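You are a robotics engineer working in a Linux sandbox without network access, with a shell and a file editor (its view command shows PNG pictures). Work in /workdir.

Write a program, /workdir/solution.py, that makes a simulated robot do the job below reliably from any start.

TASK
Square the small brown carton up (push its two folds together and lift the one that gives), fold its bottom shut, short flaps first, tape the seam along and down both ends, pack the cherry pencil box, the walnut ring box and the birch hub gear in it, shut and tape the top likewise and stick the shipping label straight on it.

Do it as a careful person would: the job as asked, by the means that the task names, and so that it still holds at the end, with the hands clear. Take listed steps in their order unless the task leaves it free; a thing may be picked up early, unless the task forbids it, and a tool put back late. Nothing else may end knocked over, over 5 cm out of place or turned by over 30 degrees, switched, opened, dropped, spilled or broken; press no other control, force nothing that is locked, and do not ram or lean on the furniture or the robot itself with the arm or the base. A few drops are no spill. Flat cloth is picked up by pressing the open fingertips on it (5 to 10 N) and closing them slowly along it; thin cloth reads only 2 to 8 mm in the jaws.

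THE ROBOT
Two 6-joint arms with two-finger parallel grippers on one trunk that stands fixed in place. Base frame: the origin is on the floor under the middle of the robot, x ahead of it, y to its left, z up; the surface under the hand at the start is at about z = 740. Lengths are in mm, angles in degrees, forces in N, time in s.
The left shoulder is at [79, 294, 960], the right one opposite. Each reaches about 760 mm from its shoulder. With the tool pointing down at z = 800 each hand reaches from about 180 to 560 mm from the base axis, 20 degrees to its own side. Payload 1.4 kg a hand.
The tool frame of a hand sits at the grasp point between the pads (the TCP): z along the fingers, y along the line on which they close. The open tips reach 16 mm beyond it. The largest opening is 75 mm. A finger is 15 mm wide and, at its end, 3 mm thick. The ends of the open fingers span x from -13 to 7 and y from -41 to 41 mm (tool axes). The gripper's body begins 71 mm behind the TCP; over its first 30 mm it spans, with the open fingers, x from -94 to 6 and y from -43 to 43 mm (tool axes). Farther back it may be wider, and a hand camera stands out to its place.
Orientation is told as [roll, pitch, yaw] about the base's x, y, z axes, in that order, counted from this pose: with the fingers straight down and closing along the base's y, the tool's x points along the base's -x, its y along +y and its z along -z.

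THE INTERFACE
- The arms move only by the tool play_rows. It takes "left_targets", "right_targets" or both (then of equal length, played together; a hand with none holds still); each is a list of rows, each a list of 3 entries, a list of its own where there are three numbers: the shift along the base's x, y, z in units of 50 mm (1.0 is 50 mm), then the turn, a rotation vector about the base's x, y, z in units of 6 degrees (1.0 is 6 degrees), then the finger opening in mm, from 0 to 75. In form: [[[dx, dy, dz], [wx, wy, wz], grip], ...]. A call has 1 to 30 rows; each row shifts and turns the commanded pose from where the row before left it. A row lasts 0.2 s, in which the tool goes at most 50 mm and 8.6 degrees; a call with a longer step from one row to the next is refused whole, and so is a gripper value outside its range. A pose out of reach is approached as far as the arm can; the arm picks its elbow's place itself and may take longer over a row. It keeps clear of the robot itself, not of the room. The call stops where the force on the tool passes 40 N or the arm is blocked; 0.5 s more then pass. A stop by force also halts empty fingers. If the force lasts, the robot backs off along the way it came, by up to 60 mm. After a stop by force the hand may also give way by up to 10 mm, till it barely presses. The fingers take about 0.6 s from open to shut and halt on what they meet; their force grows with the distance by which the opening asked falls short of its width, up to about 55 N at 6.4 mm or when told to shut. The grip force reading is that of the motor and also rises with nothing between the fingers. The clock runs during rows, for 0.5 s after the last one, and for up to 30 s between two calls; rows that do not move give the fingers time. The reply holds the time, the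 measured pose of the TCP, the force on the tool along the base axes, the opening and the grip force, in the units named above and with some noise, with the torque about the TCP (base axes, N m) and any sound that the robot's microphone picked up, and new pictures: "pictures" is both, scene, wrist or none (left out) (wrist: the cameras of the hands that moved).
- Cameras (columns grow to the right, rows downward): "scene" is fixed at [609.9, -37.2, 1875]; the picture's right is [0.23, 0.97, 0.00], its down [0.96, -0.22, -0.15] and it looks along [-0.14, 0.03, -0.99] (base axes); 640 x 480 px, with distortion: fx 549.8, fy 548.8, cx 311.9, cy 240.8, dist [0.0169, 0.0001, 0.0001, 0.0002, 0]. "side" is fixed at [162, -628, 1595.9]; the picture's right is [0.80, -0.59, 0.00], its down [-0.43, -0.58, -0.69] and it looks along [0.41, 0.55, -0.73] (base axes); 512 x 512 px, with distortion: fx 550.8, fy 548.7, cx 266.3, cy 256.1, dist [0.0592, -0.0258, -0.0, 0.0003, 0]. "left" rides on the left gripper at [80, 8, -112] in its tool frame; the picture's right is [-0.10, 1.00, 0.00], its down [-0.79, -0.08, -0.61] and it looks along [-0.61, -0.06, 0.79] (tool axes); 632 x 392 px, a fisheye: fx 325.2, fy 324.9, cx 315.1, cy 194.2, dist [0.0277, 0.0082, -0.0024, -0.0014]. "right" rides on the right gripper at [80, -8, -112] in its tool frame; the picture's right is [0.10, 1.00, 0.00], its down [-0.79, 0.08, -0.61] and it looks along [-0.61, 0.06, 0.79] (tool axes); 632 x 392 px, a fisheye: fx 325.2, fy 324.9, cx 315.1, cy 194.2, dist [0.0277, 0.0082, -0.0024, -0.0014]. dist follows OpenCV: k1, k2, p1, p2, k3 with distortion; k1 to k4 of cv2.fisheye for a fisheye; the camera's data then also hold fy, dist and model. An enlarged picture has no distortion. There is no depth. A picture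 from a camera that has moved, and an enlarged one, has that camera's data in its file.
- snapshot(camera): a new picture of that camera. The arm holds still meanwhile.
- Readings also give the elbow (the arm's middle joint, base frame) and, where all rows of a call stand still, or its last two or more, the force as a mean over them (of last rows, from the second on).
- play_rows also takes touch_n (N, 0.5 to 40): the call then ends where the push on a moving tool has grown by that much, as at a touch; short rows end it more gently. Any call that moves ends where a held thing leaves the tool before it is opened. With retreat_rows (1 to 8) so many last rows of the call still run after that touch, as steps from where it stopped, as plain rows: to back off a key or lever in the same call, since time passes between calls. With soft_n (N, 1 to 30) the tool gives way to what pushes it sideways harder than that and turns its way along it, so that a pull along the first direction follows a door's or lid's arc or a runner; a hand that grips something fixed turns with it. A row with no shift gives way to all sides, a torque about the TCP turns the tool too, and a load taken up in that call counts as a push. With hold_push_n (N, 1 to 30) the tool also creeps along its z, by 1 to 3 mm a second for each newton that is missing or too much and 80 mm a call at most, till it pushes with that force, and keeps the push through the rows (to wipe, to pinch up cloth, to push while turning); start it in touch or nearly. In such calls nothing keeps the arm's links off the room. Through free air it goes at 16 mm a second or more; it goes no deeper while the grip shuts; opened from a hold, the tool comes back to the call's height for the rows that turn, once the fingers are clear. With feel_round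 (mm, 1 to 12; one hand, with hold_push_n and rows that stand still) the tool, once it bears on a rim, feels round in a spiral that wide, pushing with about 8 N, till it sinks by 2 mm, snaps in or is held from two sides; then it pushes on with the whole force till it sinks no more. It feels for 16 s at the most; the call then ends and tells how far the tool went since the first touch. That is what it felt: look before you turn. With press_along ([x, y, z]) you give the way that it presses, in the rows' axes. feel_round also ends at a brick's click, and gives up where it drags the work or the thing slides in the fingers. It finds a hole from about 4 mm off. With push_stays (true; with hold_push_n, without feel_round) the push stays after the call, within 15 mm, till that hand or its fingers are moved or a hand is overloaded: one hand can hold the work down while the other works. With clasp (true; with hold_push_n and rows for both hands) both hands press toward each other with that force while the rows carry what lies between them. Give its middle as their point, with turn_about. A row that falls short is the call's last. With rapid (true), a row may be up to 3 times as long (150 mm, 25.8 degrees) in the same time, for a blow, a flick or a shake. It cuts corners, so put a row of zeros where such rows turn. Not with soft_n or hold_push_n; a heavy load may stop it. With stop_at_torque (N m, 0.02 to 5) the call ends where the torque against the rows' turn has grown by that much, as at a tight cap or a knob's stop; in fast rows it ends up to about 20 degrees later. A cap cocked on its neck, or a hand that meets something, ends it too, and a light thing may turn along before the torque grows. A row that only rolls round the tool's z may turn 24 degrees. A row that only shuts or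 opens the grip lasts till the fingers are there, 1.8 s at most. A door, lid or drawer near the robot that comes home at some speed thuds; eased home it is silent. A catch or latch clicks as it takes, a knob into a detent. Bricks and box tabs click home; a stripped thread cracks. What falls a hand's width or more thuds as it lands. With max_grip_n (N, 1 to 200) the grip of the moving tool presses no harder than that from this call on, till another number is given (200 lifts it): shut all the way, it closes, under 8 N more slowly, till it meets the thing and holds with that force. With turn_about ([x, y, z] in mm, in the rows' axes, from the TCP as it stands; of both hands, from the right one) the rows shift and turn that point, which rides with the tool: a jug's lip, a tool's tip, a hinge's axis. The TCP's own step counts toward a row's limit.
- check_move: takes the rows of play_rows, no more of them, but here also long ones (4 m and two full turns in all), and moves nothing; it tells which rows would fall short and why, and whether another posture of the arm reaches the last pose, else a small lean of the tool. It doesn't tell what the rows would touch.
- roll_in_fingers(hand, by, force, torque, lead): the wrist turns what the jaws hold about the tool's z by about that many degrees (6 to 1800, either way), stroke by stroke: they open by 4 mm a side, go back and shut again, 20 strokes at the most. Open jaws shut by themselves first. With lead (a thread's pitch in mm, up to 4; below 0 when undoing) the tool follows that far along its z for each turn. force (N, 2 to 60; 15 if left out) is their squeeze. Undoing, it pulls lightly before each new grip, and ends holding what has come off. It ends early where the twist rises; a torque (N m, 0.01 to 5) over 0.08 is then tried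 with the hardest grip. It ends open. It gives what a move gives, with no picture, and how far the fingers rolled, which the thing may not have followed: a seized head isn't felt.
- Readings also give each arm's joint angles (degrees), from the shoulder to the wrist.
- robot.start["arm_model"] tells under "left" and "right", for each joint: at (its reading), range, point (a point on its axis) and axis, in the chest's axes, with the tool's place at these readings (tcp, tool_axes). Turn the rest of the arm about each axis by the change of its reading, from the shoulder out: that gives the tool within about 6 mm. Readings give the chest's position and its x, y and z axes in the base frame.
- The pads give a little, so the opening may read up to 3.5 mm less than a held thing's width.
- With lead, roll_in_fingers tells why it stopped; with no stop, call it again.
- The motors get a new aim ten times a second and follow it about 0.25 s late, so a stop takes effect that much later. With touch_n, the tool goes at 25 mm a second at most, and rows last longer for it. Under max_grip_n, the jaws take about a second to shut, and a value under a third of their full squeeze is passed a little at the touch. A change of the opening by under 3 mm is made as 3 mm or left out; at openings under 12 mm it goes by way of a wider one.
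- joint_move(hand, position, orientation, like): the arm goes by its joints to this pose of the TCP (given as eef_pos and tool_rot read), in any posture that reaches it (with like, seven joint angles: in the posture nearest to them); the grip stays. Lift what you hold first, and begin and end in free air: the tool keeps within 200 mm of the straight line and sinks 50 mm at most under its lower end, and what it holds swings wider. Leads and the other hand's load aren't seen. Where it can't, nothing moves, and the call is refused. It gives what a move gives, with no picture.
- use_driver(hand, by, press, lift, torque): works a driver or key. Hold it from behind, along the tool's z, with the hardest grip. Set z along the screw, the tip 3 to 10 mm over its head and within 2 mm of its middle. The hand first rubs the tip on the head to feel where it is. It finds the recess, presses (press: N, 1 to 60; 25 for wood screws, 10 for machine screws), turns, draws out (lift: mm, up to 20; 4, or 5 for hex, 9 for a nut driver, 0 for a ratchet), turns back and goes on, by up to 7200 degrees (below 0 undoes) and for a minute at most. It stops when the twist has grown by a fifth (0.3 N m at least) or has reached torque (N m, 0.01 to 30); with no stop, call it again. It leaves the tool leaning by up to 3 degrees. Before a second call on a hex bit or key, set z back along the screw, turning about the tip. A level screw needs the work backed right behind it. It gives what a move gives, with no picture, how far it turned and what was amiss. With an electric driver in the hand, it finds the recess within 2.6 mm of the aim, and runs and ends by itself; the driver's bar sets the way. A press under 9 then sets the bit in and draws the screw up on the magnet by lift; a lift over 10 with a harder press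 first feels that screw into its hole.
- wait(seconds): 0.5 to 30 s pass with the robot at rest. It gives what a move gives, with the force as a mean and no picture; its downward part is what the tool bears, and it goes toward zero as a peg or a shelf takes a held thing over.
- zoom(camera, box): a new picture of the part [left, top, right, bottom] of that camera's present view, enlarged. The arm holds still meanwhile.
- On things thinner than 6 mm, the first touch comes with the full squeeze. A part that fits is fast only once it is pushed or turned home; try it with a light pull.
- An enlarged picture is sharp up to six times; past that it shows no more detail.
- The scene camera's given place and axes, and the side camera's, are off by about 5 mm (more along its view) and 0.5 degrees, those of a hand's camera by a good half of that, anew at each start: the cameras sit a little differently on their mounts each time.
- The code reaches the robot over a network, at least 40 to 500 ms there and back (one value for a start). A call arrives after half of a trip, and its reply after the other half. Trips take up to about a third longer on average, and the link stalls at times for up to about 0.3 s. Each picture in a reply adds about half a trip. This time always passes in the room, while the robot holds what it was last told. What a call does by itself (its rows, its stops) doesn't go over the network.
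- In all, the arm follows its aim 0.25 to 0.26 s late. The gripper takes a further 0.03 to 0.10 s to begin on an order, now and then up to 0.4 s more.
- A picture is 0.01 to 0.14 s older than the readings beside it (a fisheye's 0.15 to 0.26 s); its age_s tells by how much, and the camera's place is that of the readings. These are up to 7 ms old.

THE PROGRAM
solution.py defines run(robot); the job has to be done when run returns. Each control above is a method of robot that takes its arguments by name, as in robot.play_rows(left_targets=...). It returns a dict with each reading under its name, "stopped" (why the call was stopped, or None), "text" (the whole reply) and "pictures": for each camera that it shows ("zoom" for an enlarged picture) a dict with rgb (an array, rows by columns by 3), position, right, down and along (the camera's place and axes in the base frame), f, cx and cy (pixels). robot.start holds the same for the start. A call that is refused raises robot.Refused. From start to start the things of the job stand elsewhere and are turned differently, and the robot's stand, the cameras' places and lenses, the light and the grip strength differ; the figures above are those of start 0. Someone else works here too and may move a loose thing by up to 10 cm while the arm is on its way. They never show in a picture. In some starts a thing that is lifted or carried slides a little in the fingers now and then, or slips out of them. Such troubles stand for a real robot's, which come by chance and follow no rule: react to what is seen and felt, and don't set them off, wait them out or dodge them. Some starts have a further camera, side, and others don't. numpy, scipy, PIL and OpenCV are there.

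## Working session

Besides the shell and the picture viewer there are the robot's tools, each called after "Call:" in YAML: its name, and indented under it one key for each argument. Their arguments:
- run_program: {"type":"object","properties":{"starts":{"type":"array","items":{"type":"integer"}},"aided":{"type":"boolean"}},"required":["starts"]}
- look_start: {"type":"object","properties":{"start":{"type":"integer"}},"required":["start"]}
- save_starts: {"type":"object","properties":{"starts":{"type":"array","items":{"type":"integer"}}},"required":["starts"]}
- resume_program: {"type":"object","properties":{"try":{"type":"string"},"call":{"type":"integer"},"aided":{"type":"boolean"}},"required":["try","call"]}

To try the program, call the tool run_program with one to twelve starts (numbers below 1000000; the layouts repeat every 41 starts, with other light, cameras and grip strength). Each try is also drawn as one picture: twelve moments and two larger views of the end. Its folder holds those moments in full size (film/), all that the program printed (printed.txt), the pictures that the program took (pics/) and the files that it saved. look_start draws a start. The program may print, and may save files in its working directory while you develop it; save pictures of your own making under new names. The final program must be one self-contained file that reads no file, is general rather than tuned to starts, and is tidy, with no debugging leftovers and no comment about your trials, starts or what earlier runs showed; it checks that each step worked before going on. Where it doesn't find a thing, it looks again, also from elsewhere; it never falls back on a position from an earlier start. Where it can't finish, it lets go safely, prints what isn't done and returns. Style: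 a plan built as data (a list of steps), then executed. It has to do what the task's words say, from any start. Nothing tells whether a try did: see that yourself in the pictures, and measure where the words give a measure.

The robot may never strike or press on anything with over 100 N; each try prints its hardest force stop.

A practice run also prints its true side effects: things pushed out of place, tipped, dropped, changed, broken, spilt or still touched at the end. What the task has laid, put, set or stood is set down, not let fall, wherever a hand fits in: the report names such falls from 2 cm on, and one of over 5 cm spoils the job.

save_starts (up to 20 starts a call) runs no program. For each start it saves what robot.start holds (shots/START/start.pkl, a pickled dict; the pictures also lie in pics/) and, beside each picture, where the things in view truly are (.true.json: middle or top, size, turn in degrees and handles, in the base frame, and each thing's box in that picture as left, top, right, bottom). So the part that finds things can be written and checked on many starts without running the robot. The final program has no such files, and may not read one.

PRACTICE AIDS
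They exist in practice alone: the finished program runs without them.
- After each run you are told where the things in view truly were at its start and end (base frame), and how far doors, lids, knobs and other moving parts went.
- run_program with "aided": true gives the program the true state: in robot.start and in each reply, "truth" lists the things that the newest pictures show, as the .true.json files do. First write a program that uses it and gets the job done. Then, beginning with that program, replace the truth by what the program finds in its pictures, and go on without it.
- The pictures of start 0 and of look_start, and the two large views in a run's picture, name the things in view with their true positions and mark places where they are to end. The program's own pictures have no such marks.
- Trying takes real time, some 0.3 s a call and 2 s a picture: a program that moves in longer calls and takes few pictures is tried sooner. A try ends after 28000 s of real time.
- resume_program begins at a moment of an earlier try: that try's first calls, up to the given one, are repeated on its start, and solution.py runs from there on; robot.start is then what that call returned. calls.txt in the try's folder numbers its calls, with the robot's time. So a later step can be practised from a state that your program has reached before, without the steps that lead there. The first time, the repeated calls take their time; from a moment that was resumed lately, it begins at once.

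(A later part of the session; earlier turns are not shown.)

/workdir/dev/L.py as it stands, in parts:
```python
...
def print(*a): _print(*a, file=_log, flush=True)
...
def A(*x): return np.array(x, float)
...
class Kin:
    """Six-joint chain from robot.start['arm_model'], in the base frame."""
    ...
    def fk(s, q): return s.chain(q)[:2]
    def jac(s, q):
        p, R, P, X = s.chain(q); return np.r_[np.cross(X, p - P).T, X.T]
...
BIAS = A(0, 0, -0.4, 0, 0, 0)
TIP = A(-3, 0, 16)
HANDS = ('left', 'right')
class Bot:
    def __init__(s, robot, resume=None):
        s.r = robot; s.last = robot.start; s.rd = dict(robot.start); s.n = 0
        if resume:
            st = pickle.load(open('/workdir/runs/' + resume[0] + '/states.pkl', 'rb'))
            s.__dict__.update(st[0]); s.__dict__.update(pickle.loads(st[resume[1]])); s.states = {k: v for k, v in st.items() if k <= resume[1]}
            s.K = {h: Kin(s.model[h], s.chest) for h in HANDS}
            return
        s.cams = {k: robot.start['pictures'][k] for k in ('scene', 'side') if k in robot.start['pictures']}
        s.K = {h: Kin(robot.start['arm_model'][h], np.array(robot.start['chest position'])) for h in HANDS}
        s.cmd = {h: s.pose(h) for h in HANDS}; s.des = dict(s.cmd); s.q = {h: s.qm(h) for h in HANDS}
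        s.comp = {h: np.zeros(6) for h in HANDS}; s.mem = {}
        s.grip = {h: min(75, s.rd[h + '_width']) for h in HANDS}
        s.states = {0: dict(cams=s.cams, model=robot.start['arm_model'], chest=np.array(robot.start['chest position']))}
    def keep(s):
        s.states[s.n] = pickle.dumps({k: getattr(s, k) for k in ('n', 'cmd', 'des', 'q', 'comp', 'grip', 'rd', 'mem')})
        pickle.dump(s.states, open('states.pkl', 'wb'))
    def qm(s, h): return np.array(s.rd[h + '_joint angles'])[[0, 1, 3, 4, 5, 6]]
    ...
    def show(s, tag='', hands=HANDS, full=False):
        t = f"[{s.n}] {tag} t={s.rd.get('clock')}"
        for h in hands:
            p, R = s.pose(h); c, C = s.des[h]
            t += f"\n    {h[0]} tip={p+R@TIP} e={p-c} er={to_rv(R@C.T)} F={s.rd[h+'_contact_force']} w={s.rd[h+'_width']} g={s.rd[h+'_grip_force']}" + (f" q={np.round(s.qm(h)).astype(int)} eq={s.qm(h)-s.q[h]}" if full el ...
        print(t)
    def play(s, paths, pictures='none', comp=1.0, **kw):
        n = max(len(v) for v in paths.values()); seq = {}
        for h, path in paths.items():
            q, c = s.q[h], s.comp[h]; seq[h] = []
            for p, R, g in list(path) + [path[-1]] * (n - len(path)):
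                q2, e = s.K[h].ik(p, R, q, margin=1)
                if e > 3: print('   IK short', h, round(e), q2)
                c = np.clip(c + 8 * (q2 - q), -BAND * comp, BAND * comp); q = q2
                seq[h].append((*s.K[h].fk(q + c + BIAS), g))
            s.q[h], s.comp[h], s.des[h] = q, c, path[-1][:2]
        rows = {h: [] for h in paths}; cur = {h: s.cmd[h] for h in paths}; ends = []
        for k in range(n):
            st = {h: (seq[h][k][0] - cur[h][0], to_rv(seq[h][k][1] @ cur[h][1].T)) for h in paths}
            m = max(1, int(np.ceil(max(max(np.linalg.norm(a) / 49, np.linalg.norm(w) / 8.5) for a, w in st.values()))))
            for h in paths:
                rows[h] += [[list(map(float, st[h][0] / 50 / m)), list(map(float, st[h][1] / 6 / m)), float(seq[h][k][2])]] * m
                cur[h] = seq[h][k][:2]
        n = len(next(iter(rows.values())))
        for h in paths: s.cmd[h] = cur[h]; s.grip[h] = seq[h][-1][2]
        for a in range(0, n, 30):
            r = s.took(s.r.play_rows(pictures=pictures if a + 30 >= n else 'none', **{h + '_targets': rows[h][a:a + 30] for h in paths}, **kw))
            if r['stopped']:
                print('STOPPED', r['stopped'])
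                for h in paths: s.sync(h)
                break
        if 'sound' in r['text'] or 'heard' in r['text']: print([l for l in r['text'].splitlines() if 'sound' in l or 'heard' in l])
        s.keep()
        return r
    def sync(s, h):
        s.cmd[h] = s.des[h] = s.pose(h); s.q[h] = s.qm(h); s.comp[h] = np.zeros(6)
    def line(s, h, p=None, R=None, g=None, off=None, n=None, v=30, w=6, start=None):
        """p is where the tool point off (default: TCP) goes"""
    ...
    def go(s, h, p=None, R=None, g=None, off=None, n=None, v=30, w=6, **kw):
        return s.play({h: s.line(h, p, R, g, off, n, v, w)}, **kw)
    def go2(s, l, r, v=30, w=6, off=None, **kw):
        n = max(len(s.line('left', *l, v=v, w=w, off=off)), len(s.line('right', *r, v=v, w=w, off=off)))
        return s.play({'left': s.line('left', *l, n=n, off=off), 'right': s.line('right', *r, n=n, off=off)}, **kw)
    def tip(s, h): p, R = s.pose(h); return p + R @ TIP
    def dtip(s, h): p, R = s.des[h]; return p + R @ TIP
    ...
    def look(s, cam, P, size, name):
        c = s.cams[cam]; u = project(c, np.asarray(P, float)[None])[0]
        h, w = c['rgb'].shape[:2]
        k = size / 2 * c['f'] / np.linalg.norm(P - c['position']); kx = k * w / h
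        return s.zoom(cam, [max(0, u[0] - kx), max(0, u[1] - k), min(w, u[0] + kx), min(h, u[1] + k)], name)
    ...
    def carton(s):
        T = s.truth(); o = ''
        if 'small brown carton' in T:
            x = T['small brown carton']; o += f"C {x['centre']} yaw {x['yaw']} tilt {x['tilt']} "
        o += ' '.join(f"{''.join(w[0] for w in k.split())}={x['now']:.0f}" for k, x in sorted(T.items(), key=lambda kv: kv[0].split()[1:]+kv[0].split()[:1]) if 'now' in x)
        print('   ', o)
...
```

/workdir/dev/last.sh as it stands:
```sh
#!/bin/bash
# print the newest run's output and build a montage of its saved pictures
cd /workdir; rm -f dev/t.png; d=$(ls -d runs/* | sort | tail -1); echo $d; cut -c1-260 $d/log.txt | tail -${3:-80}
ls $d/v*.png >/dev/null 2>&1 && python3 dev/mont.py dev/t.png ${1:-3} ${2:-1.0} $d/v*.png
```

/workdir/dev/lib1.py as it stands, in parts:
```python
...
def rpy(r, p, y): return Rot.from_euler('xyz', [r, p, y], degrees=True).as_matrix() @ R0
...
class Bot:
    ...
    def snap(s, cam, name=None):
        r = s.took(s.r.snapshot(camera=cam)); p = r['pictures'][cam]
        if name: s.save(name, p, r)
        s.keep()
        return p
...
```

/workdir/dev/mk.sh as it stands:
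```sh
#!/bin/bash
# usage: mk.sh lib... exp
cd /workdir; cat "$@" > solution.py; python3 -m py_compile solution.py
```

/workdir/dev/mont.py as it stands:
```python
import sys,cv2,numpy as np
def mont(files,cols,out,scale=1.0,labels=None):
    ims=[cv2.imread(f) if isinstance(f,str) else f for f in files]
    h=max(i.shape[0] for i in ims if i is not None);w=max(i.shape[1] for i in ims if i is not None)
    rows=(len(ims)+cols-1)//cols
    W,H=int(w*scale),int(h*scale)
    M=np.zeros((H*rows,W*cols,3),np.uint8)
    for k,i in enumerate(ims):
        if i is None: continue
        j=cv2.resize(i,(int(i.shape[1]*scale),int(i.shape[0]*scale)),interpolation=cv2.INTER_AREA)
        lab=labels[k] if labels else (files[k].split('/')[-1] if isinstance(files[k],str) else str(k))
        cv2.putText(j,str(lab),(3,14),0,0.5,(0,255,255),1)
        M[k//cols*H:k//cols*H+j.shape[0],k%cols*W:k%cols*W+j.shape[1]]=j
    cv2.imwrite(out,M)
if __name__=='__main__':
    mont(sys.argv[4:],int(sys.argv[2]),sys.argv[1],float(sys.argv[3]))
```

View /workdir/dev/t.png

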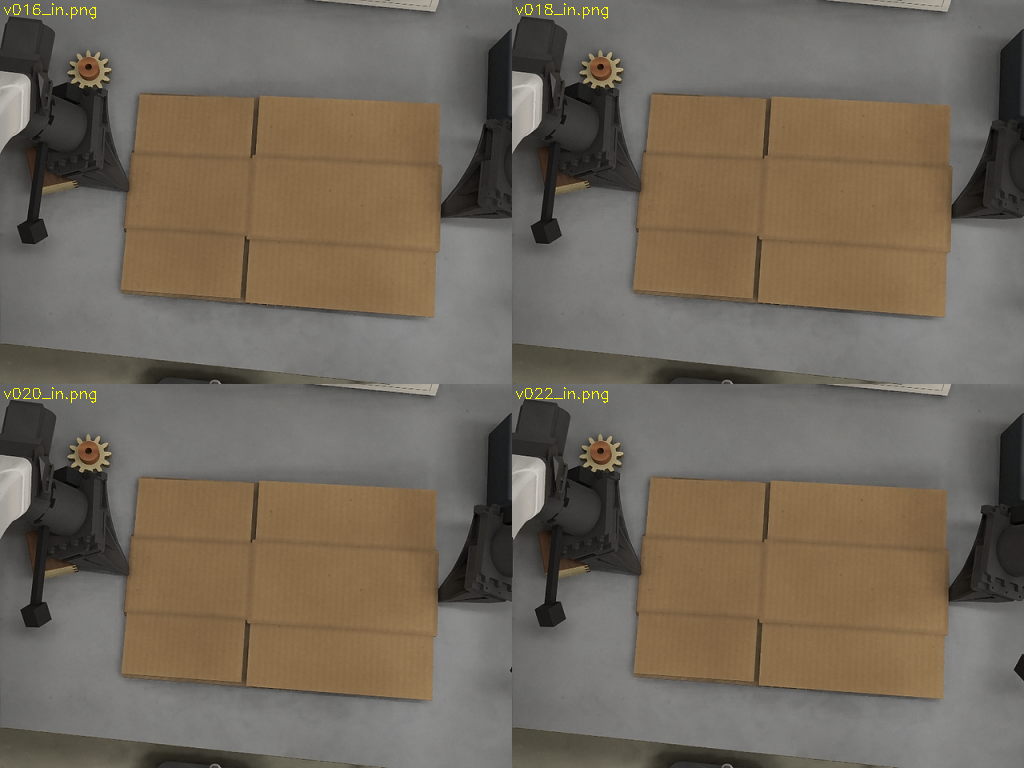

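```bash
cd /workdir; python3 -c "
import sys; sys.path.insert(0,'dev')
from L import *
np.set_printoptions(precision=2)
S=pickle.load(open('runs/009_start22/states.pkl','rb'))
for h in HANDS:
  K=Kin(S[0]['model'][h],S[0]['chest'])
  for n in (3,4,5,10,15,17,19,21):
    s=pickle.loads(S[n]); rd=s['rd']; q=np.array(rd[h+'_joint angles'])[[0,1,3,4,5,6]]
    tau=K.jac(q).T@np.r_[np.array(rd[h+'_contact_force'])/1000,rd[h+'_moment']]
    J=K.jac(q).copy(); J[:3]/=1000
    tau=J.T@np.r_[rd[h+'_contact_force'],rd[h+'_moment']]
    e=q-(s['q'][h]+s['comp'][h]+BIAS)
    print(h,n,'tau',tau,'e',e, 'k',tau/np.radians(e))
"
```

```text
left 3 tau [-0.11 -0.54 -0.04  0.23 -0.06  0.04] e [-0.39 -1.66 -0.32  0.94  0.84 -0.54] k [15.89 18.44  7.28 14.28 -3.9  -4.36]
left 4 tau [ 0.36 -1.4   0.3   0.94 -0.45  0.22] e [-0.39 -2.7   0.28  2.12 -0.36  0.06] k [-51.74  29.66  61.48  25.43  72.45 207.51]
left 5 tau [ 0.32 -2.4   0.35  1.36 -0.61  0.26] e [-0.39 -3.28  0.68  3.26 -1.66  0.86] k [-46.93  41.97  29.09  23.9   21.08  17.02]
left 10 tau [-1.88 -0.88 -1.25 -0.57  0.33 -0.06] e [-1.59  1.15 -0.98  2.13 -1.28 -0.77] k [ 67.46 -43.73  72.59 -15.3  -14.96   4.47]
left 15 tau [-3.81 -2.96 -1.45  0.11  0.3  -0.13] e [-2.5  -2.05 -0.94  3.25 -1.13 -0.73] k [ 87.44  82.73  88.22   1.92 -15.22  10.41]
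left 17 tau [-4.51 -3.74 -1.76  0.18  0.27 -0.14] e [-3.49 -1.69 -1.06  4.23 -1.16 -0.99] k [ 74.01 127.06  94.73   2.43 -13.24   8.21]
left 19 tau [-5.63 -4.5  -1.92  0.34  0.4  -0.19] e [-4.49 -1.75 -1.11  5.25 -0.69 -1.43] k [ 71.92 147.54  98.72   3.72 -33.11   7.83]
left 21 tau [-6.69 -5.2  -2.    0.56  0.58 -0.32] e [-5.17 -2.33 -0.9   6.23  0.37 -1.85] k [ 74.09 127.75 126.91   5.11  89.54   9.96]
right 3 tau [-0.32 -1.5  -0.61  0.11 -0.24  0.11] e [ 0.08 -2.   -0.1   2.15  0.72  0.83] k [-226.06   43.18  342.46    3.06  -19.01    7.82]
right 4 tau [ 0.29 -0.46  1.01  1.11 -0.27  0.14] e [ 0.08 -1.6   0.44  2.3   0.52  0.63] k [208.02  16.36 132.49  27.64 -29.91  12.35]
right 5 tau [-0.3  -1.62  1.37  1.42 -0.25 -0.07] e [-0.02 -2.55  1.19  3.99  0.02 -0.07] k [ 898.67   36.32   65.65   20.39 -730.59   63.59]
right 10 tau [-3.36 -0.74 -1.1  -0.55  1.   -0.31] e [-2.28  0.97 -0.49  2.69  1.65 -1.9 ] k [ 84.33 -43.36 128.86 -11.73  34.65   9.42]
right 15 tau [-4.42 -0.63 -1.59 -1.01  1.47 -0.43] e [-3.07  1.91 -0.92  1.75  5.89 -3.13] k [ 82.44 -18.82  98.82 -32.96  14.27   7.89]
right 17 tau [-5.69 -0.79 -1.89 -1.2   2.   -0.58] e [-3.88  1.45 -0.8   2.06  8.78 -4.05] k [ 83.87 -31.25 136.05 -33.32  13.04   8.13]
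right 19 tau [-6.27 -0.69 -0.55 -0.13  2.3  -0.71] e [-4.58  0.03 -0.57  2.36 11.35 -4.65] k [   78.42 -1155.56    55.55    -3.08    11.63     8.81]
right 21 tau [-7.39 -0.87 -0.27  0.23  2.78 -0.82] e [-5.57 -1.37 -0.04  2.54 14.04 -5.31] k [ 76.05  36.56 417.73   5.18  11.33   8.91]
```

```bash
cd /workdir; python3 - <<'E'
s=open('dev/lib1.py').read()
s=s.replace("TIP = A(","KP = A(80, 80, 80, 10, 10, 10)\nTIP = A(")
s=s.replace("            s.K = {h: Kin(s.model[h], s.chest) for h in HANDS}\n","            s.K = {h: Kin(s.model[h], s.chest) for h in HANDS}\n")
s=s.replace("s.rd = dict(robot.start); s.n = 0\n","s.rd = dict(robot.start); s.n = 0\n        s.F = {h: np.zeros(3) for h in HANDS}; s.at = {h: TIP for h in HANDS}; s.load = {h: None for h in HANDS}\n")
s=s.replace("'grip', 'rd', 'mem')","'grip', 'rd', 'mem', 'F', 'at', 'load')")
s=s.replace("def play(s, paths, pictures='none', comp=1.0, **kw):","def play(s, paths, pictures='none', comp=1.0, F=None, ramp=None, **kw):")
s=s.replace("""            for p, R, g in list(path) + [path[-1]] * (n - len(path)):
""","""            F0 = s.F[h]; F1 = F.get(h, F0) if F else F0
            for k, (p, R, g, *f) in enumerate(list(path) + [path[-1]] * (n - len(path))):
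                f = f[0] if f else F0 + (F1 - F0) * min(1, (k + 1) / (ramp or n)); s.F[h] = f
""")
s=s.replace("                seq[h].append((*s.K[h].fk(q + c + BIAS), g))","""                w = np.r_[f, np.cross(R @ s.at[h], f)]
                if s.load[h] is not None: G = A(0, 0, s.load[h][0]); w = w + np.r_[G, np.cross(R @ s.load[h][1], G)]
                ff = np.degrees(s.K[h].jac(q).T @ w / 1000 / KP)
                seq[h].append((*s.K[h].fk(q + c + BIAS + ff), g))""")
s=s.replace("s.comp[h] = np.zeros(6)\n    def line","s.comp[h] = np.zeros(6); s.F[h] = np.zeros(3)\n    def line")
s=s.replace("    def tip(s, h):","""    def hold(s, hands=HANDS, n=2, **kw): return s.play({h: s.line(h, n=n) for h in hands}, **kw)
    def here(s, h):
        s.des[h] = s.K[h].fk(s.qm(h)); s.q[h] = s.qm(h)
    def tip(s, h):""")
open('dev/lib1.py','w').write(s)
E
cp dev/lib1.py dev/L.py
cat > dev/e.py <<'E'
def run(robot):
    b = Bot(robot, ('008_start22', 6)); C = A(445,52,740); U = A(0,-1,0); V = A(1,0,0); Z = A(0,0,1)
    def P(u,v,z): return C + u*U + v*V + z*Z
    def see(n): b.look('scene', P(50,0,60), 450, n); b.carton()
    b.go2((P(-110,0,-3),), (P(275,0,4),), off=TIP, v=5); b.show('in')
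    b.go('right', P(255,0,4), off=TIP, v=5); b.show('in')
    for h in HANDS: b.here(h)
    for f in (10,20,28,35):
        b.hold(n=4, F={'left': f*U-3*Z, 'right': -f*U+0.06*f*Z}); b.show(f'F {f}')
        if np.linalg.norm(b.tip('left')-b.tip('right'))<345: break
    see('in')
E
dev/mk.sh dev/lib1.py dev/e.py
```

```text
(no output)
```

Call:
resume_program:
  try: "008_start22"
  call: 6
  aided: true

```text
start 22: the program ran to its end; ended at 19 s after 6 calls; force stops 0; side effects: order carton right is still touched; order carton back is still touched; order carton left is still touched; picture: runs/010_start22/film.png
truly, at the start (base frame, mm): small brown carton middle [445.0, 52.0, 742.0], turned -90.0 degrees; cherry pencil box middle [417.0, 385.0, 757.0], turned -13.0 degrees; small brown carton inside top [400.0, 52.0, 818.0], turned -90.0 degrees; walnut ring box middle [461.0, 268.0, 760.0], turned 17.0 degrees; birch hub gear middle [591.0, 228.0, 754.0], turned -50.0 degrees; shipping label middle [590.0, -333.0, 815.0], turned -90.0 degrees; small brown carton back bottom flap middle [356.0, -98.0, 751.0], turned to 0.0 degrees (shut 90.0, open 0.0); small brown carton right bottom flap middle [360.0, -133.0, 744.0], turned to -0.0 degrees (shut 90.0, open 0.0); small brown carton front bottom flap middle [356.0, 52.0, 742.0], turned to 0.0 degrees (shut 90.0, open 0.0); small brown carton back wall middle [445.0, -98.0, 751.0], turned to 178.0 degrees (shut 90.0, open 0.0); small brown carton left bottom flap middle [360.0, 87.0, 748.0], turned to 0.0 degrees (shut 90.0, open 0.0); small brown carton right wall middle [445.0, -133.0, 744.0], turned to 2.0 degrees (shut 90.0, open 0.0); small brown carton left wall middle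 [445.0, 87.0, 748.0], turned to 2.0 degrees (shut 90.0, open 0.0); small brown carton back top flap middle [534.0, -98.0, 751.0], turned to 0.0 degrees (shut 90.0, open 0.0); small brown carton right top flap middle [530.0, -133.0, 744.0], turned to -0.0 degrees (shut 90.0, open 0.0); small brown carton front top flap middle [534.0, 52.0, 742.0], turned to 0.0 degrees (shut 90.0, open 0.0)
truly, at the end (base frame, mm): small brown carton middle [445.0, 56.0, 742.0], turned -91.0 degrees; cherry pencil box middle [417.0, 385.0, 757.0], turned -13.0 degrees; small brown carton inside top [401.0, 57.0, 818.0], turned -91.0 degrees; walnut ring box middle [460.0, 261.0, 760.0], turned 20.0 degrees; birch hub gear middle [591.0, 228.0, 754.0], turned -50.0 degrees; shipping label middle [590.0, -333.0, 815.0], turned -90.0 degrees; small brown carton left wall middle [446.0, 91.0, 748.0], turned to 2.1 degrees (shut 90.0, open 0.0); small brown carton right wall middle [443.0, -129.0, 745.0], turned to 2.1 degrees (shut 90.0, open 0.0); small brown carton left top flap middle [531.0, 90.0, 748.0], turned to 0.0 degrees (shut 90.0, open 0.0); small brown carton right bottom flap middle [358.0, -128.0, 745.0], turned to -0.0 degrees (shut 90.0, open 0.0); small brown carton back wall middle [444.0, -94.0, 751.0], turned to 177.9 degrees (shut 90.0, open 0.0); small brown carton right top flap middle [528.0, -130.0, 745.0], turned to -0.0 degrees (shut 90.0, open 0.0); small brown carton left bottom flap middle [361.0, 92.0, 748.0], turned to 0.0 degrees (shut 90.0, open 0.0); small brown carton front top flap middle [534.0, 55.0, 742.0], turned to 0.0 degrees (shut 90.0, open 0.0); small brown carton back bottom flap middle [355.0, -93.0, 751.0], turned to 0.0 degrees (shut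 90.0, open 0.0); small brown carton back top flap middle [532.0, -95.0, 751.0], turned to 0.0 degrees (shut 90.0, open 0.0)
truly, parts that move: small brown carton back bottom flap turns from 90 (shut) to 0 (open) degrees: 0 at the start, 0 to 0 on the way, 0 at the end; small brown carton right bottom flap turns from 90 (shut) to 0 (open) degrees: -0 at the start, -0 to -0 on the way, -0 at the end; small brown carton front bottom flap turns from 90 (shut) to 0 (open) degrees: 0 at the start, 0 to 0 on the way, 0 at the end; small brown carton back wall turns from 90 (shut) to 0 (open) degrees: 178 at the start, 177.9 to 178 on the way, 177.9 at the end; small brown carton left bottom flap turns from 90 (shut) to 0 (open) degrees: 0 at the start, 0 to 0 on the way, 0 at the end; small brown carton right wall turns from 90 (shut) to 0 (open) degrees: 2 at the start, 2 to 2.1 on the way, 2.1 at the end; small brown carton left wall turns from 90 (shut) to 0 (open) degrees: 2 at the start, 2 to 2.1 on the way, 2.1 at the end; small brown carton back top flap turns from 90 (shut) to 0 (open) degrees: 0 at the start, 0 to 0 on the way, 0 at the end
```

```bash
cd /workdir; dev/last.sh 2 0.8
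```

```text
runs/010_start22
[7] in t=12.1
    l tip=[447.5 161.9 741.8] e=[2.4 0.2 4.5] er=[-1.6 -0.   0.6] F=[4.7, 3.5, -0.3] w=0.0 g=40.9
    r tip=[ 442.  -222.3  741. ] e=[-2.9  0.5 -3.2] er=[ 1.   0.6 -0. ] F=[4.8, -1.6, -2.0] w=0.0 g=40.3
[8] in t=13.6
    l tip=[447.5 161.6 741.7] e=[ 2.4 -0.1  4.4] er=[-1.5  0.1  0.6] F=[5.2, 2.9, -0.4] w=0.0 g=40.9
    r tip=[ 443.4 -202.5  742.5] e=[-1.5  0.3 -1.7] er=[0.8 0.2 0.1] F=[5.1, -1.8, -1.9] w=0.0 g=40.9
[9] F 10 t=15.2
    l tip=[447.8 157.8 742.1] e=[-0.  -3.7  0.5] er=[-0.3 -0.1  0.1] F=[5.4, 11.1, 1.4] w=0.0 g=41.3
    r tip=[ 443.3 -198.4  744.2] e=[-0.2  4.1  1.7] er=[ 0.8  0.1 -0. ] F=[2.5, -11.0, 0.1] w=0.0 g=40.1
[10] F 20 t=16.8
    l tip=[447.7 154.4 742.9] e=[-0.2 -7.   1.2] er=[-0.7 -0.2  0.1] F=[2.5, 19.8, 0.8] w=0.0 g=41.5
    r tip=[ 443.8 -195.6  745.2] e=[0.3 6.8 2.6] er=[ 1.3  0.  -0. ] F=[4.6, -20.8, -0.4] w=0.0 g=40.0
[11] F 28 t=18.3
    l tip=[448.5 151.4 743.8] e=[ 0.6 -9.9  2.1] er=[-1.  -0.4  0.1] F=[2.5, 25.2, -0.2] w=0.0 g=41.5
    r tip=[ 443.8 -192.7  746.3] e=[0.2 9.6 3.6] er=[ 1.7  0.  -0.1] F=[2.6, -27.4, -1.6] w=0.0 g=39.4
    C [445.0, 56.0, 742.0] yaw -91.0 tilt 0 bbf=0 lbf=0 rbf=-0 btf=0 ftf=0 ltf=0 rtf=-0 bw=178 lw=2 rw=2
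```

```bash
cd /workdir; cat > dev/e.py <<'E'
def run(robot):
    b = Bot(robot, ('010_start22', 11)); C = A(445,52,740); U = A(0,-1,0); V = A(1,0,0); Z = A(0,0,1)
    def P(u,v,z): return C + u*U + v*V + z*Z
    def see(n): b.look('scene', P(50,0,60), 450, n); b.carton()
    def gap(): return np.linalg.norm(b.tip('left')-b.tip('right'))
    for f,up in ((28,4),(28,8),(34,8),(38,8)):
        b.hold(n=4, F={'left': f*U-3*Z, 'right': -f*U+up*Z}); b.show(f'F {f} gap {gap()}'); see('in')
        if gap()<325: break
E
dev/mk.sh dev/lib1.py dev/e.py
```

```text
(no output)
```

Call:
resume_program:
  try: "010_start22"
  call: 11
  aided: true

```text
start 22: the program ran to its end; ended at 25 s after 6 calls; force stops 0; side effects: none; picture: runs/011_start22/film.png
truly, at the start (base frame, mm): small brown carton middle [445.0, 52.0, 742.0], turned -90.0 degrees; cherry pencil box middle [417.0, 385.0, 757.0], turned -13.0 degrees; small brown carton inside top [400.0, 52.0, 818.0], turned -90.0 degrees; walnut ring box middle [461.0, 268.0, 760.0], turned 17.0 degrees; birch hub gear middle [591.0, 228.0, 754.0], turned -50.0 degrees; shipping label middle [590.0, -333.0, 815.0], turned -90.0 degrees; small brown carton back bottom flap middle [356.0, -98.0, 751.0], turned to 0.0 degrees (shut 90.0, open 0.0); small brown carton right bottom flap middle [360.0, -133.0, 744.0], turned to -0.0 degrees (shut 90.0, open 0.0); small brown carton front bottom flap middle [356.0, 52.0, 742.0], turned to 0.0 degrees (shut 90.0, open 0.0); small brown carton back wall middle [445.0, -98.0, 751.0], turned to 178.0 degrees (shut 90.0, open 0.0); small brown carton left bottom flap middle [360.0, 87.0, 748.0], turned to 0.0 degrees (shut 90.0, open 0.0);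 small brown carton right wall middle [445.0, -133.0, 744.0], turned to 2.0 degrees (shut 90.0, open 0.0); small brown carton left wall middle [445.0, 87.0, 748.0], turned to 2.0 degrees (shut 90.0, open 0.0); small brown carton back top flap middle [534.0, -98.0, 751.0], turned to 0.0 degrees (shut 90.0, open 0.0); small brown carton right top flap middle [530.0, -133.0, 744.0], turned to -0.0 degrees (shut 90.0, open 0.0); small brown carton front top flap middle [534.0, 52.0, 742.0], turned to 0.0 degrees (shut 90.0, open 0.0)
truly, at the end (base frame, mm): small brown carton middle [438.0, 124.0, 742.0], turned -93.0 degrees; cherry pencil box middle [417.0, 385.0, 757.0], turned -13.0 degrees; small brown carton inside top [394.0, 126.0, 819.0], turned -93.0 degrees; walnut ring box middle [461.0, 266.0, 760.0], turned 17.0 degrees; birch hub gear middle [598.0, 250.0, 754.0], turned -94.0 degrees; shipping label middle [590.0, -333.0, 815.0], turned -90.0 degrees; small brown carton left wall middle [440.0, 159.0, 750.0], turned to 3.1 degrees (shut 90.0, open 0.0); small brown carton front bottom flap middle [349.0, 129.0, 742.0], turned to -0.0 degrees (shut 90.0, open 0.0); small brown carton back wall middle [430.0, -26.0, 754.0], turned to 176.9 degrees (shut 90.0, open 0.0); small brown carton right wall middle [428.0, -61.0, 746.0], turned to 3.1 degrees (shut 90.0, open 0.0); small brown carton left bottom flap middle [355.0, 163.0, 750.0], turned to -0.0 degrees (shut 90.0, open 0.0); small brown carton front top flap middle [527.0, 119.0, 742.0], turned to -0.0 degrees (shut 90.0, open 0.0); small brown carton left top flap middle [525.0, 154.0, 750.0], turned to -0.0 degrees (shut 90.0, open 0.0); small brown carton back bottom flap middle [341.0, -21.0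, 754.0], turned to 0.0 degrees (shut 90.0, open 0.0); small brown carton right bottom flap middle [343.0, -56.0, 746.0], turned to -0.1 degrees (shut 90.0, open 0.0); small brown carton right top flap middle [513.0, -66.0, 746.0], turned to -0.0 degrees (shut 90.0, open 0.0)
truly, parts that move: small brown carton back bottom flap turns from 90 (shut) to 0 (open) degrees: 0 at the start, 0 to 0 on the way, 0 at the end; small brown carton right bottom flap turns from 90 (shut) to 0 (open) degrees: -0 at the start, -0.1 to -0 on the way, -0.1 at the end; small brown carton front bottom flap turns from 90 (shut) to 0 (open) degrees: 0 at the start, 0 to 0.1 on the way, -0 at the end; small brown carton back wall turns from 90 (shut) to 0 (open) degrees: 178 at the start, 165.9 to 178 on the way, 176.9 at the end; small brown carton left bottom flap turns from 90 (shut) to 0 (open) degrees: 0 at the start, 0 to 0 on the way, -0 at the end; small brown carton right wall turns from 90 (shut) to 0 (open) degrees: 2 at the start, 2 to 14.1 on the way, 3.1 at the end; small brown carton left wall turns from 90 (shut) to 0 (open) degrees: 2 at the start, 2 to 14.1 on the way, 3.1 at the end; small brown carton back top flap turns from 90 (shut) to 0 (open) degrees: 0 at the start, 0 to 0 on the way, 0 at the end
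```

```bash
cd /workdir; dev/last.sh 2 0.8
```

```text
runs/011_start22
[12] F 28 gap 344.11352220584524 t=19.9
    l tip=[448.9 151.6 743.8] e=[ 1.  -9.7  2.1] er=[-1.1 -0.5 -0. ] F=[0.6, 26.4, -0.2] w=0.0 g=41.5
    r tip=[ 444.6 -192.5  748.3] e=[1.  9.8 5.6] er=[ 1.9 -0.2 -0.2] F=[1.8, -28.7, -3.4] w=0.0 g=39.8
    C [446.0, 56.0, 742.0] yaw -90.0 tilt 0 bbf=0 lbf=0 rbf=-0 btf=0 ftf=0 ltf=0 rtf=-0 bw=177 lw=3 rw=3
[14] F 28 gap 341.09569284520546 t=21.9
    l tip=[449.7 153.5 743.8] e=[ 1.7 -7.8  2.1] er=[-1.  -0.6  0.2] F=[1.4, 28.5, 0.6] w=0.0 g=41.2
    r tip=[ 446.3 -186.   776.7] e=[ 2.5 15.4 33. ] er=[ 6.7 -0.2 -1.1] F=[-1.7, -31.3, 3.5] w=0.0 g=40.7
    C [448.0, 90.0, 757.0] yaw -91.0 tilt 8 bbf=0 fbf=0 lbf=0 rbf=0 ftf=0 ltf=-0 rtf=0 bw=174 lw=6 rw=6
[16] F 34 gap 147.6593042580189 t=24.0
    l tip=[413.9  55.9 804.4] e=[ -31.5 -101.5   57.9] er=[-23.    4.9  -7.1] F=[1.8, 1.4, -1.1] w=0.0 g=41.2
    r tip=[420.5 -82.4 855.5] e=[-21.2 115.2 106. ] er=[31.7  6.4  3.8] F=[-0.2, -0.6, 0.2] w=0.0 g=40.2
    C [438.0, 124.0, 742.0] yaw -93.0 tilt 0 bbf=0 fbf=-0 lbf=-0 rbf=-0 ftf=-0 ltf=-0 rtf=-0 bw=177 lw=3 rw=3
```

```bash
cd /workdir
cat > dev/e.py <<'E'
def run(robot):
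    b = Bot(robot, ('008_start22', 1)); C = A(445,52,740); U = A(0,-1,0); V = A(1,0,0); Z = A(0,0,1); O=0*Z
    def P(u,v,z): return C + u*U + v*V + z*Z
    def see(n): b.look('scene', P(50,0,60), 450, n); b.carton()
    def gap(): return np.linalg.norm(b.tip('left')-b.tip('right'))
    b.go2((P(-122,0,15),rpy(-20,0,0)), (P(275,0,15),rpy(20,0,0)), off=TIP)
    b.go2((P(-122,0,-5),), (P(275,0,-8),), off=TIP, v=8); b.show('table')
    b.here('left'); zr=b.tip('right')[2]-740
    b.go2((None,), (P(240,0,zr+2),), off=TIP, v=8, F={'left':-18*Z+6*U}); b.show('touch')
    for f in (12,18,24,30):
        b.go('right', P(240,0,zr+2), off=TIP, n=4, F={'right': -f*U}); b.show(f'F {f}')
        g0=gap()
        b.go('right', P(240,0,zr+20), off=TIP, n=4); b.show(f'lift {gap()-g0}'); see('in')
        if gap()<g0-15: break
E
dev/mk.sh dev/lib1.py dev/e.py
```

```text
(no output)
```

Call:
resume_program:
  try: "008_start22"
  call: 1
  aided: true

```text
start 22: the program ran to its end; ended at 23 s after 15 calls; force stops 0; side effects: order carton is still touched; order carton right is still touched; order carton left is still touched; picture: runs/012_start22/film.png
truly, at the start (base frame, mm): small brown carton middle [445.0, 52.0, 742.0], turned -90.0 degrees; cherry pencil box middle [417.0, 385.0, 757.0], turned -13.0 degrees; small brown carton inside top [400.0, 52.0, 818.0], turned -90.0 degrees; walnut ring box middle [461.0, 268.0, 760.0], turned 17.0 degrees; birch hub gear middle [591.0, 228.0, 754.0], turned -50.0 degrees; shipping label middle [590.0, -333.0, 815.0], turned -90.0 degrees; small brown carton back bottom flap middle [356.0, -98.0, 751.0], turned to 0.0 degrees (shut 90.0, open 0.0); small brown carton right bottom flap middle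 [360.0, -133.0, 744.0], turned to -0.0 degrees (shut 90.0, open 0.0); small brown carton front bottom flap middle [356.0, 52.0, 742.0], turned to 0.0 degrees (shut 90.0, open 0.0); small brown carton back wall middle [445.0, -98.0, 751.0], turned to 178.0 degrees (shut 90.0, open 0.0); small brown carton left bottom flap middle [360.0, 87.0, 748.0], turned to 0.0 degrees (shut 90.0, open 0.0); small brown carton right wall middle [445.0, -133.0, 744.0], turned to 2.0 degrees (shut 90.0, open 0.0); small brown carton left wall middle [445.0, 87.0, 748.0], turned to 2.0 degrees (shut 90.0, open 0.0); small brown carton back top flap middle [534.0, -98.0, 751.0], turned to 0.0 degrees (shut 90.0, open 0.0); small brown carton right top flap middle [530.0, -133.0, 744.0], turned to -0.0 degrees (shut 90.0, open 0.0); small brown carton front top flap middle [534.0, 52.0, 742.0], turned to 0.0 degrees (shut 90.0, open 0.0)
truly, at the end (base frame, mm): small brown carton middle [449.0, 78.0, 747.0], turned -90.0 degrees; cherry pencil box middle [417.0, 385.0, 757.0], turned -13.0 degrees; small brown carton inside top [404.0, 82.0, 824.0], turned -90.0 degrees; walnut ring box middle [461.0, 268.0, 760.0], turned 17.0 degrees; birch hub gear middle [591.0, 228.0, 754.0], turned -50.0 degrees; shipping label middle [590.0, -333.0, 815.0], turned -90.0 degrees; small brown carton left wall middle [448.0, 113.0, 752.0], turned to 2.0 degrees (shut 90.0, open 0.0); small brown carton right wall middle [449.0, -107.0, 759.0], turned to 2.0 degrees (shut 90.0, open 0.0); small brown carton left bottom flap middle [363.0, 113.0, 752.0], turned to 0.0 degrees (shut 90.0, open 0.0); small brown carton back wall middle [449.0, -71.0, 764.0], turned to 178.0 degrees (shut 90.0,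 open 0.0); small brown carton right bottom flap middle [364.0, -107.0, 759.0], turned to -0.0 degrees (shut 90.0, open 0.0); small brown carton left top flap middle [533.0, 114.0, 752.0], turned to 0.0 degrees (shut 90.0, open 0.0); small brown carton right top flap middle [534.0, -106.0, 759.0], turned to -0.0 degrees (shut 90.0, open 0.0); small brown carton front bottom flap middle [360.0, 78.0, 747.0], turned to 0.2 degrees (shut 90.0, open 0.0); small brown carton back bottom flap middle [360.0, -72.0, 764.0], turned to 0.0 degrees (shut 90.0, open 0.0); small brown carton back top flap middle [538.0, -71.0, 764.0], turned to 0.0 degrees (shut 90.0, open 0.0)
truly, parts that move: small brown carton back bottom flap turns from 90 (shut) to 0 (open) degrees: 0 at the start, 0 to 0 on the way, 0 at the end; small brown carton right bottom flap turns from 90 (shut) to 0 (open) degrees: -0 at the start, -0 to -0 on the way, -0 at the end; small brown carton front bottom flap turns from 90 (shut) to 0 (open) degrees: 0 at the start, 0 to 0.2 on the way, 0.2 at the end; small brown carton back wall turns from 90 (shut) to 0 (open) degrees: 178 at the start, 178 to 178 on the way, 178 at the end; small brown carton left bottom flap turns from 90 (shut) to 0 (open) degrees: 0 at the start, 0 to 0 on the way, 0 at the end; small brown carton right wall turns from 90 (shut) to 0 (open) degrees: 2 at the start, 2 to 2 on the way, 2 at the end; small brown carton left wall turns from 90 (shut) to 0 (open) degrees: 2 at the start, 2 to 2 on the way, 2 at the end; small brown carton back top flap turns from 90 (shut) to 0 (open) degrees: 0 at the start, 0 to 0 on the way, 0 at the end
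```

```bash
cd /workdir; dev/last.sh 2 0.8
```

```text
runs/012_start22
[3] table t=6.7
    l tip=[446.2 173.2 736.8] e=[ 1.1 -0.9  1.8] er=[ 0.1 -0.4  0.2] F=[0.4, 0.3, 1.6] w=0.0 g=41.2
    r tip=[ 446.  -221.6  737.7] e=[1.  1.4 5.7] er=[ 0.  -0.2  0.3] F=[1.6, -1.6, 7.3] w=0.0 g=39.9
[4] touch t=8.4
    l tip=[446.5 171.9 732.8] e=[ 0.2 -1.4 -4.1] er=[ 0.1 -0.1 -0.1] F=[-0.2, 7.2, 19.2] w=0.0 g=40.8
    r tip=[ 448.1 -192.   740.7] e=[ 3.  -3.7  1.1] er=[-1.  -0.6  0.3] F=[-1.0, -2.9, -0.9] w=0.0 g=40.1
[5] F 12 t=10.0
    l tip=[446.5 172.  732.7] e=[ 0.2 -1.3 -4.2] er=[ 0.2 -0.1  0. ] F=[0.3, 6.7, 20.3] w=0.0 g=40.9
    r tip=[ 449.8 -187.4  741.6] e=[4.6 0.7 1.9] er=[-0.4 -1.   0.4] F=[-0.6, -12.1, -1.3] w=0.0 g=40.4
[6] lift 0.41205522568355946 t=11.5
    l tip=[446.5 172.  732.7] e=[ 0.2 -1.3 -4.2] er=[ 0.1 -0.1  0. ] F=[-0.6, 5.7, 20.7] w=0.0 g=41.2
    r tip=[ 449.1 -187.3  754.4] e=[ 3.8  0.8 -3.3] er=[-0.4 -1.1  0.4] F=[1.8, -10.6, -2.3] w=0.0 g=40.0
    C [446.0, 67.0, 745.0] yaw -90.0 tilt 2 bbf=0 fbf=0 lbf=0 rbf=-0 ftf=0 ltf=0 rtf=-0 bw=178 lw=2 rw=2
[8] F 18 t=13.4
    l tip=[446.5 172.1 732.7] e=[ 0.2 -1.2 -4.2] er=[ 0.2 -0.1 -0.1] F=[-0.4, 7.3, 19.4] w=0.0 g=39.6
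    r tip=[ 448.6 -185.2  741.7] e=[3.4 2.8 2. ] er=[-0.1 -0.8  0.5] F=[0.2, -19.3, 2.3] w=0.0 g=39.7
[9] lift 0.3561603271870126 t=15.0
    l tip=[446.5 172.1 732.7] e=[ 0.2 -1.2 -4.2] er=[ 0.2 -0.1 -0.1] F=[0.0, 7.0, 20.4] w=0.0 g=40.8
    r tip=[ 449.  -185.   754.5] e=[ 3.8  3.  -3.2] er=[-0.1 -1.1  0.5] F=[-0.3, -16.1, -3.1] w=0.0 g=40.3
    C [446.0, 67.0, 745.0] yaw -90.0 tilt 2 bbf=0 fbf=0 lbf=0 rbf=-0 ftf=0 ltf=0 rtf=-0 bw=178 lw=2 rw=2
[11] F 24 t=17.0
    l tip=[445.5 175.  733.1] e=[-0.7  1.5 -3.7] er=[ 0.8  0.  -0.2] F=[-1.3, 7.4, 18.9] w=0.0 g=40.1
    r tip=[ 449.8 -179.9  742.7] e=[4.5 7.8 2.9] er=[ 1.1 -1.3  0.6] F=[1.0, -21.7, 1.6] w=0.0 g=40.0
[12] lift 0.5070663269053739 t=18.6
    l tip=[445.4 175.6 732.9] e=[-0.8  2.1 -3.9] er=[ 0.9  0.1 -0.3] F=[0.6, 6.9, 20.0] w=0.0 g=40.1
    r tip=[ 451.2 -179.   757.8] e=[ 5.9  8.6 -0.1] er=[ 1.4 -1.5  0.6] F=[0.8, -22.3, -2.3] w=0.0 g=39.6
    C [448.0, 71.0, 746.0] yaw -90.0 tilt 2 bbf=0 fbf=0 lbf=0 rbf=-0 btf=0 ltf=0 rtf=-0 bw=178 lw=2 rw=2
[14] F 30 t=20.6
    l tip=[444.8 181.5 732.9] e=[-1.3  7.7 -3.8] er=[ 2.2  0.2 -0.4] F=[0.5, 8.7, 22.4] w=0.0 g=40.7
    r tip=[ 452.4 -170.6  747.9] e=[ 7.  16.5  7.8] er=[ 3.4 -1.7  0.8] F=[1.3, -26.1, 3.0] w=0.0 g=39.8
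[15] lift 0.7029073033751843 t=22.1
    l tip=[444.8 182.1 732.8] e=[-1.3  8.2 -3.9] er=[ 2.4  0.2 -0.4] F=[1.1, 9.1, 21.8] w=0.0 g=40.3
    r tip=[ 453.3 -169.9  761.3] e=[ 7.8 17.1  3.1] er=[ 3.8 -2.1  0.8] F=[0.7, -25.6, -1.5] w=0.0 g=39.4
    C [449.0, 78.0, 747.0] yaw -90.0 tilt 3 bbf=0 fbf=0 lbf=0 rbf=-0 btf=0 ltf=0 rtf=-0 bw=178 lw=2 rw=2
```

```bash
cd /workdir
cat > dev/e.py <<'E'
def run(robot):
    b = Bot(robot, ('008_start22', 1)); C = A(445,52,740); U = A(0,-1,0); V = A(1,0,0); Z = A(0,0,1); O=0*Z
    def P(u,v,z): return C + u*U + v*V + z*Z
    b.go2((P(-150,0,150),rpy(0,0,0),75), (P(300,-120,50),rpy(0,0,70),75), off=TIP)
    b.look('scene', P(39,-85,10), 120, 'slot')
    b.look('scene', P(250,-85,10), 120, 'r')
    b.look('scene', P(-100,-85,10), 120, 'l')
    b.cams['right']=b.snap('right','r')
    b.look('right', P(257,-120,8), 80, 'r')
    b.look('right', P(260,-45,8), 80, 'r')
    b.go('right', P(60,-150,60),rpy(0,0,0), off=TIP)
    b.cams['right']=b.snap('right','r')
    b.look('right', P(70,-126,8), 120, 'r')
    b.look('right', P(-100,-126,8), 80, 'r')
E
dev/mk.sh dev/lib1.py dev/e.py
```

```text
(no output)
```

Call:
resume_program:
  try: "008_start22"
  call: 1

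```text
start 22: the program ran to its end; ended at 14 s after 11 calls; force stops 0; side effects: none; picture: runs/013_start22/film.png
truly, at the start (base frame, mm): small brown carton middle [445.0, 52.0, 742.0], turned -90.0 degrees; cherry pencil box middle [417.0, 385.0, 757.0], turned -13.0 degrees; small brown carton inside top [400.0, 52.0, 818.0], turned -90.0 degrees; walnut ring box middle [461.0, 268.0, 760.0], turned 17.0 degrees; birch hub gear middle [591.0, 228.0, 754.0], turned -50.0 degrees; shipping label middle [590.0, -333.0, 815.0], turned -90.0 degrees; small brown carton back bottom flap middle [356.0, -98.0, 751.0], turned to 0.0 degrees (shut 90.0, open 0.0); small brown carton right bottom flap middle [360.0, -133.0, 744.0], turned to -0.0 degrees (shut 90.0, open 0.0); small brown carton front bottom flap middle [356.0, 52.0, 742.0], turned to 0.0 degrees (shut 90.0, open 0.0); small brown carton back wall middle [445.0, -98.0, 751.0], turned to 178.0 degrees (shut 90.0, open 0.0); small brown carton left bottom flap middle [360.0, 87.0, 748.0], turned to 0.0 degrees (shut 90.0, open 0.0); small brown carton right wall middle [445.0, -133.0, 744.0], turned to 2.0 degrees (shut 90.0, open 0.0); small brown carton left wall middle [445.0, 87.0, 748.0], turned to 2.0 degrees (shut 90.0, open 0.0); small brown carton back top flap middle [534.0, -98.0, 751.0], turned to 0.0 degrees (shut 90.0, open 0.0); small brown carton right top flap middle [530.0, -133.0, 744.0], turned to -0.0 degrees (shut 90.0, open 0.0); small brown carton front top flap middle [534.0, 52.0, 742.0], turned to 0.0 degrees (shut 90.0, open 0.0)
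truly, at the end (base frame, mm): small brown carton middle [445.0, 52.0, 742.0], turned -90.0 degrees; cherry pencil box middle [417.0, 385.0, 757.0], turned -13.0 degrees; small brown carton inside top [400.0, 52.0, 818.0], turned -90.0 degrees; walnut ring box middle [461.0, 268.0, 760.0], turned 17.0 degrees; birch hub gear middle [591.0, 228.0, 754.0], turned -50.0 degrees; shipping label middle [590.0, -333.0, 815.0], turned -90.0 degrees; small brown carton front bottom flap middle [356.0, 52.0, 742.0], turned to 0.0 degrees (shut 90.0, open 0.0); small brown carton back bottom flap middle [356.0, -98.0, 751.0], turned to 0.0 degrees (shut 90.0, open 0.0); small brown carton left bottom flap middle [360.0, 87.0, 748.0], turned to 0.0 degrees (shut 90.0, open 0.0); small brown carton right bottom flap middle [360.0, -133.0, 744.0], turned to -0.0 degrees (shut 90.0, open 0.0); small brown carton back wall middle [445.0, -98.0, 751.0], turned to 178.0 degrees (shut 90.0, open 0.0); small brown carton left wall middle [445.0, 87.0, 748.0], turned to 2.0 degrees (shut 90.0, open 0.0); small brown carton right wall middle [445.0, -133.0, 744.0], turned to 2.0 degrees (shut 90.0, open 0.0); small brown carton left top flap middle [530.0, 87.0, 748.0], turned to 0.0 degrees (shut 90.0, open 0.0); small brown carton front top flap middle [534.0, 52.0, 742.0], turned to 0.0 degrees (shut 90.0, open 0.0); small brown carton back top flap middle [534.0, -98.0, 751.0], turned to 0.0 degrees (shut 90.0, open 0.0)
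truly, parts that move: small brown carton back bottom flap turns from 90 (shut) to 0 (open) degrees: 0 at the start, 0 to 0 on the way, 0 at the end; small brown carton right bottom flap turns from 90 (shut) to 0 (open) degrees: -0 at the start, -0 to -0 on the way, -0 at the end; small brown carton front bottom flap turns from 90 (shut) to 0 (open) degrees: 0 at the start, 0 to 0 on the way, 0 at the end; small brown carton back wall turns from 90 (shut) to 0 (open) degrees: 178 at the start, 178 to 178 on the way, 178 at the end; small brown carton left bottom flap turns from 90 (shut) to 0 (open) degrees: 0 at the start, 0 to 0 on the way, 0 at the end; small brown carton right wall turns from 90 (shut) to 0 (open) degrees: 2 at the start, 2 to 2 on the way, 2 at the end; small brown carton left wall turns from 90 (shut) to 0 (open) degrees: 2 at the start, 2 to 2 on the way, 2 at the end; small brown carton back top flap turns from 90 (shut) to 0 (open) degrees: 0 at the start, 0 to 0 on the way, 0 at the end
```

```bash
cd /workdir; dev/last.sh 3 1
```

```text
runs/013_start22
```

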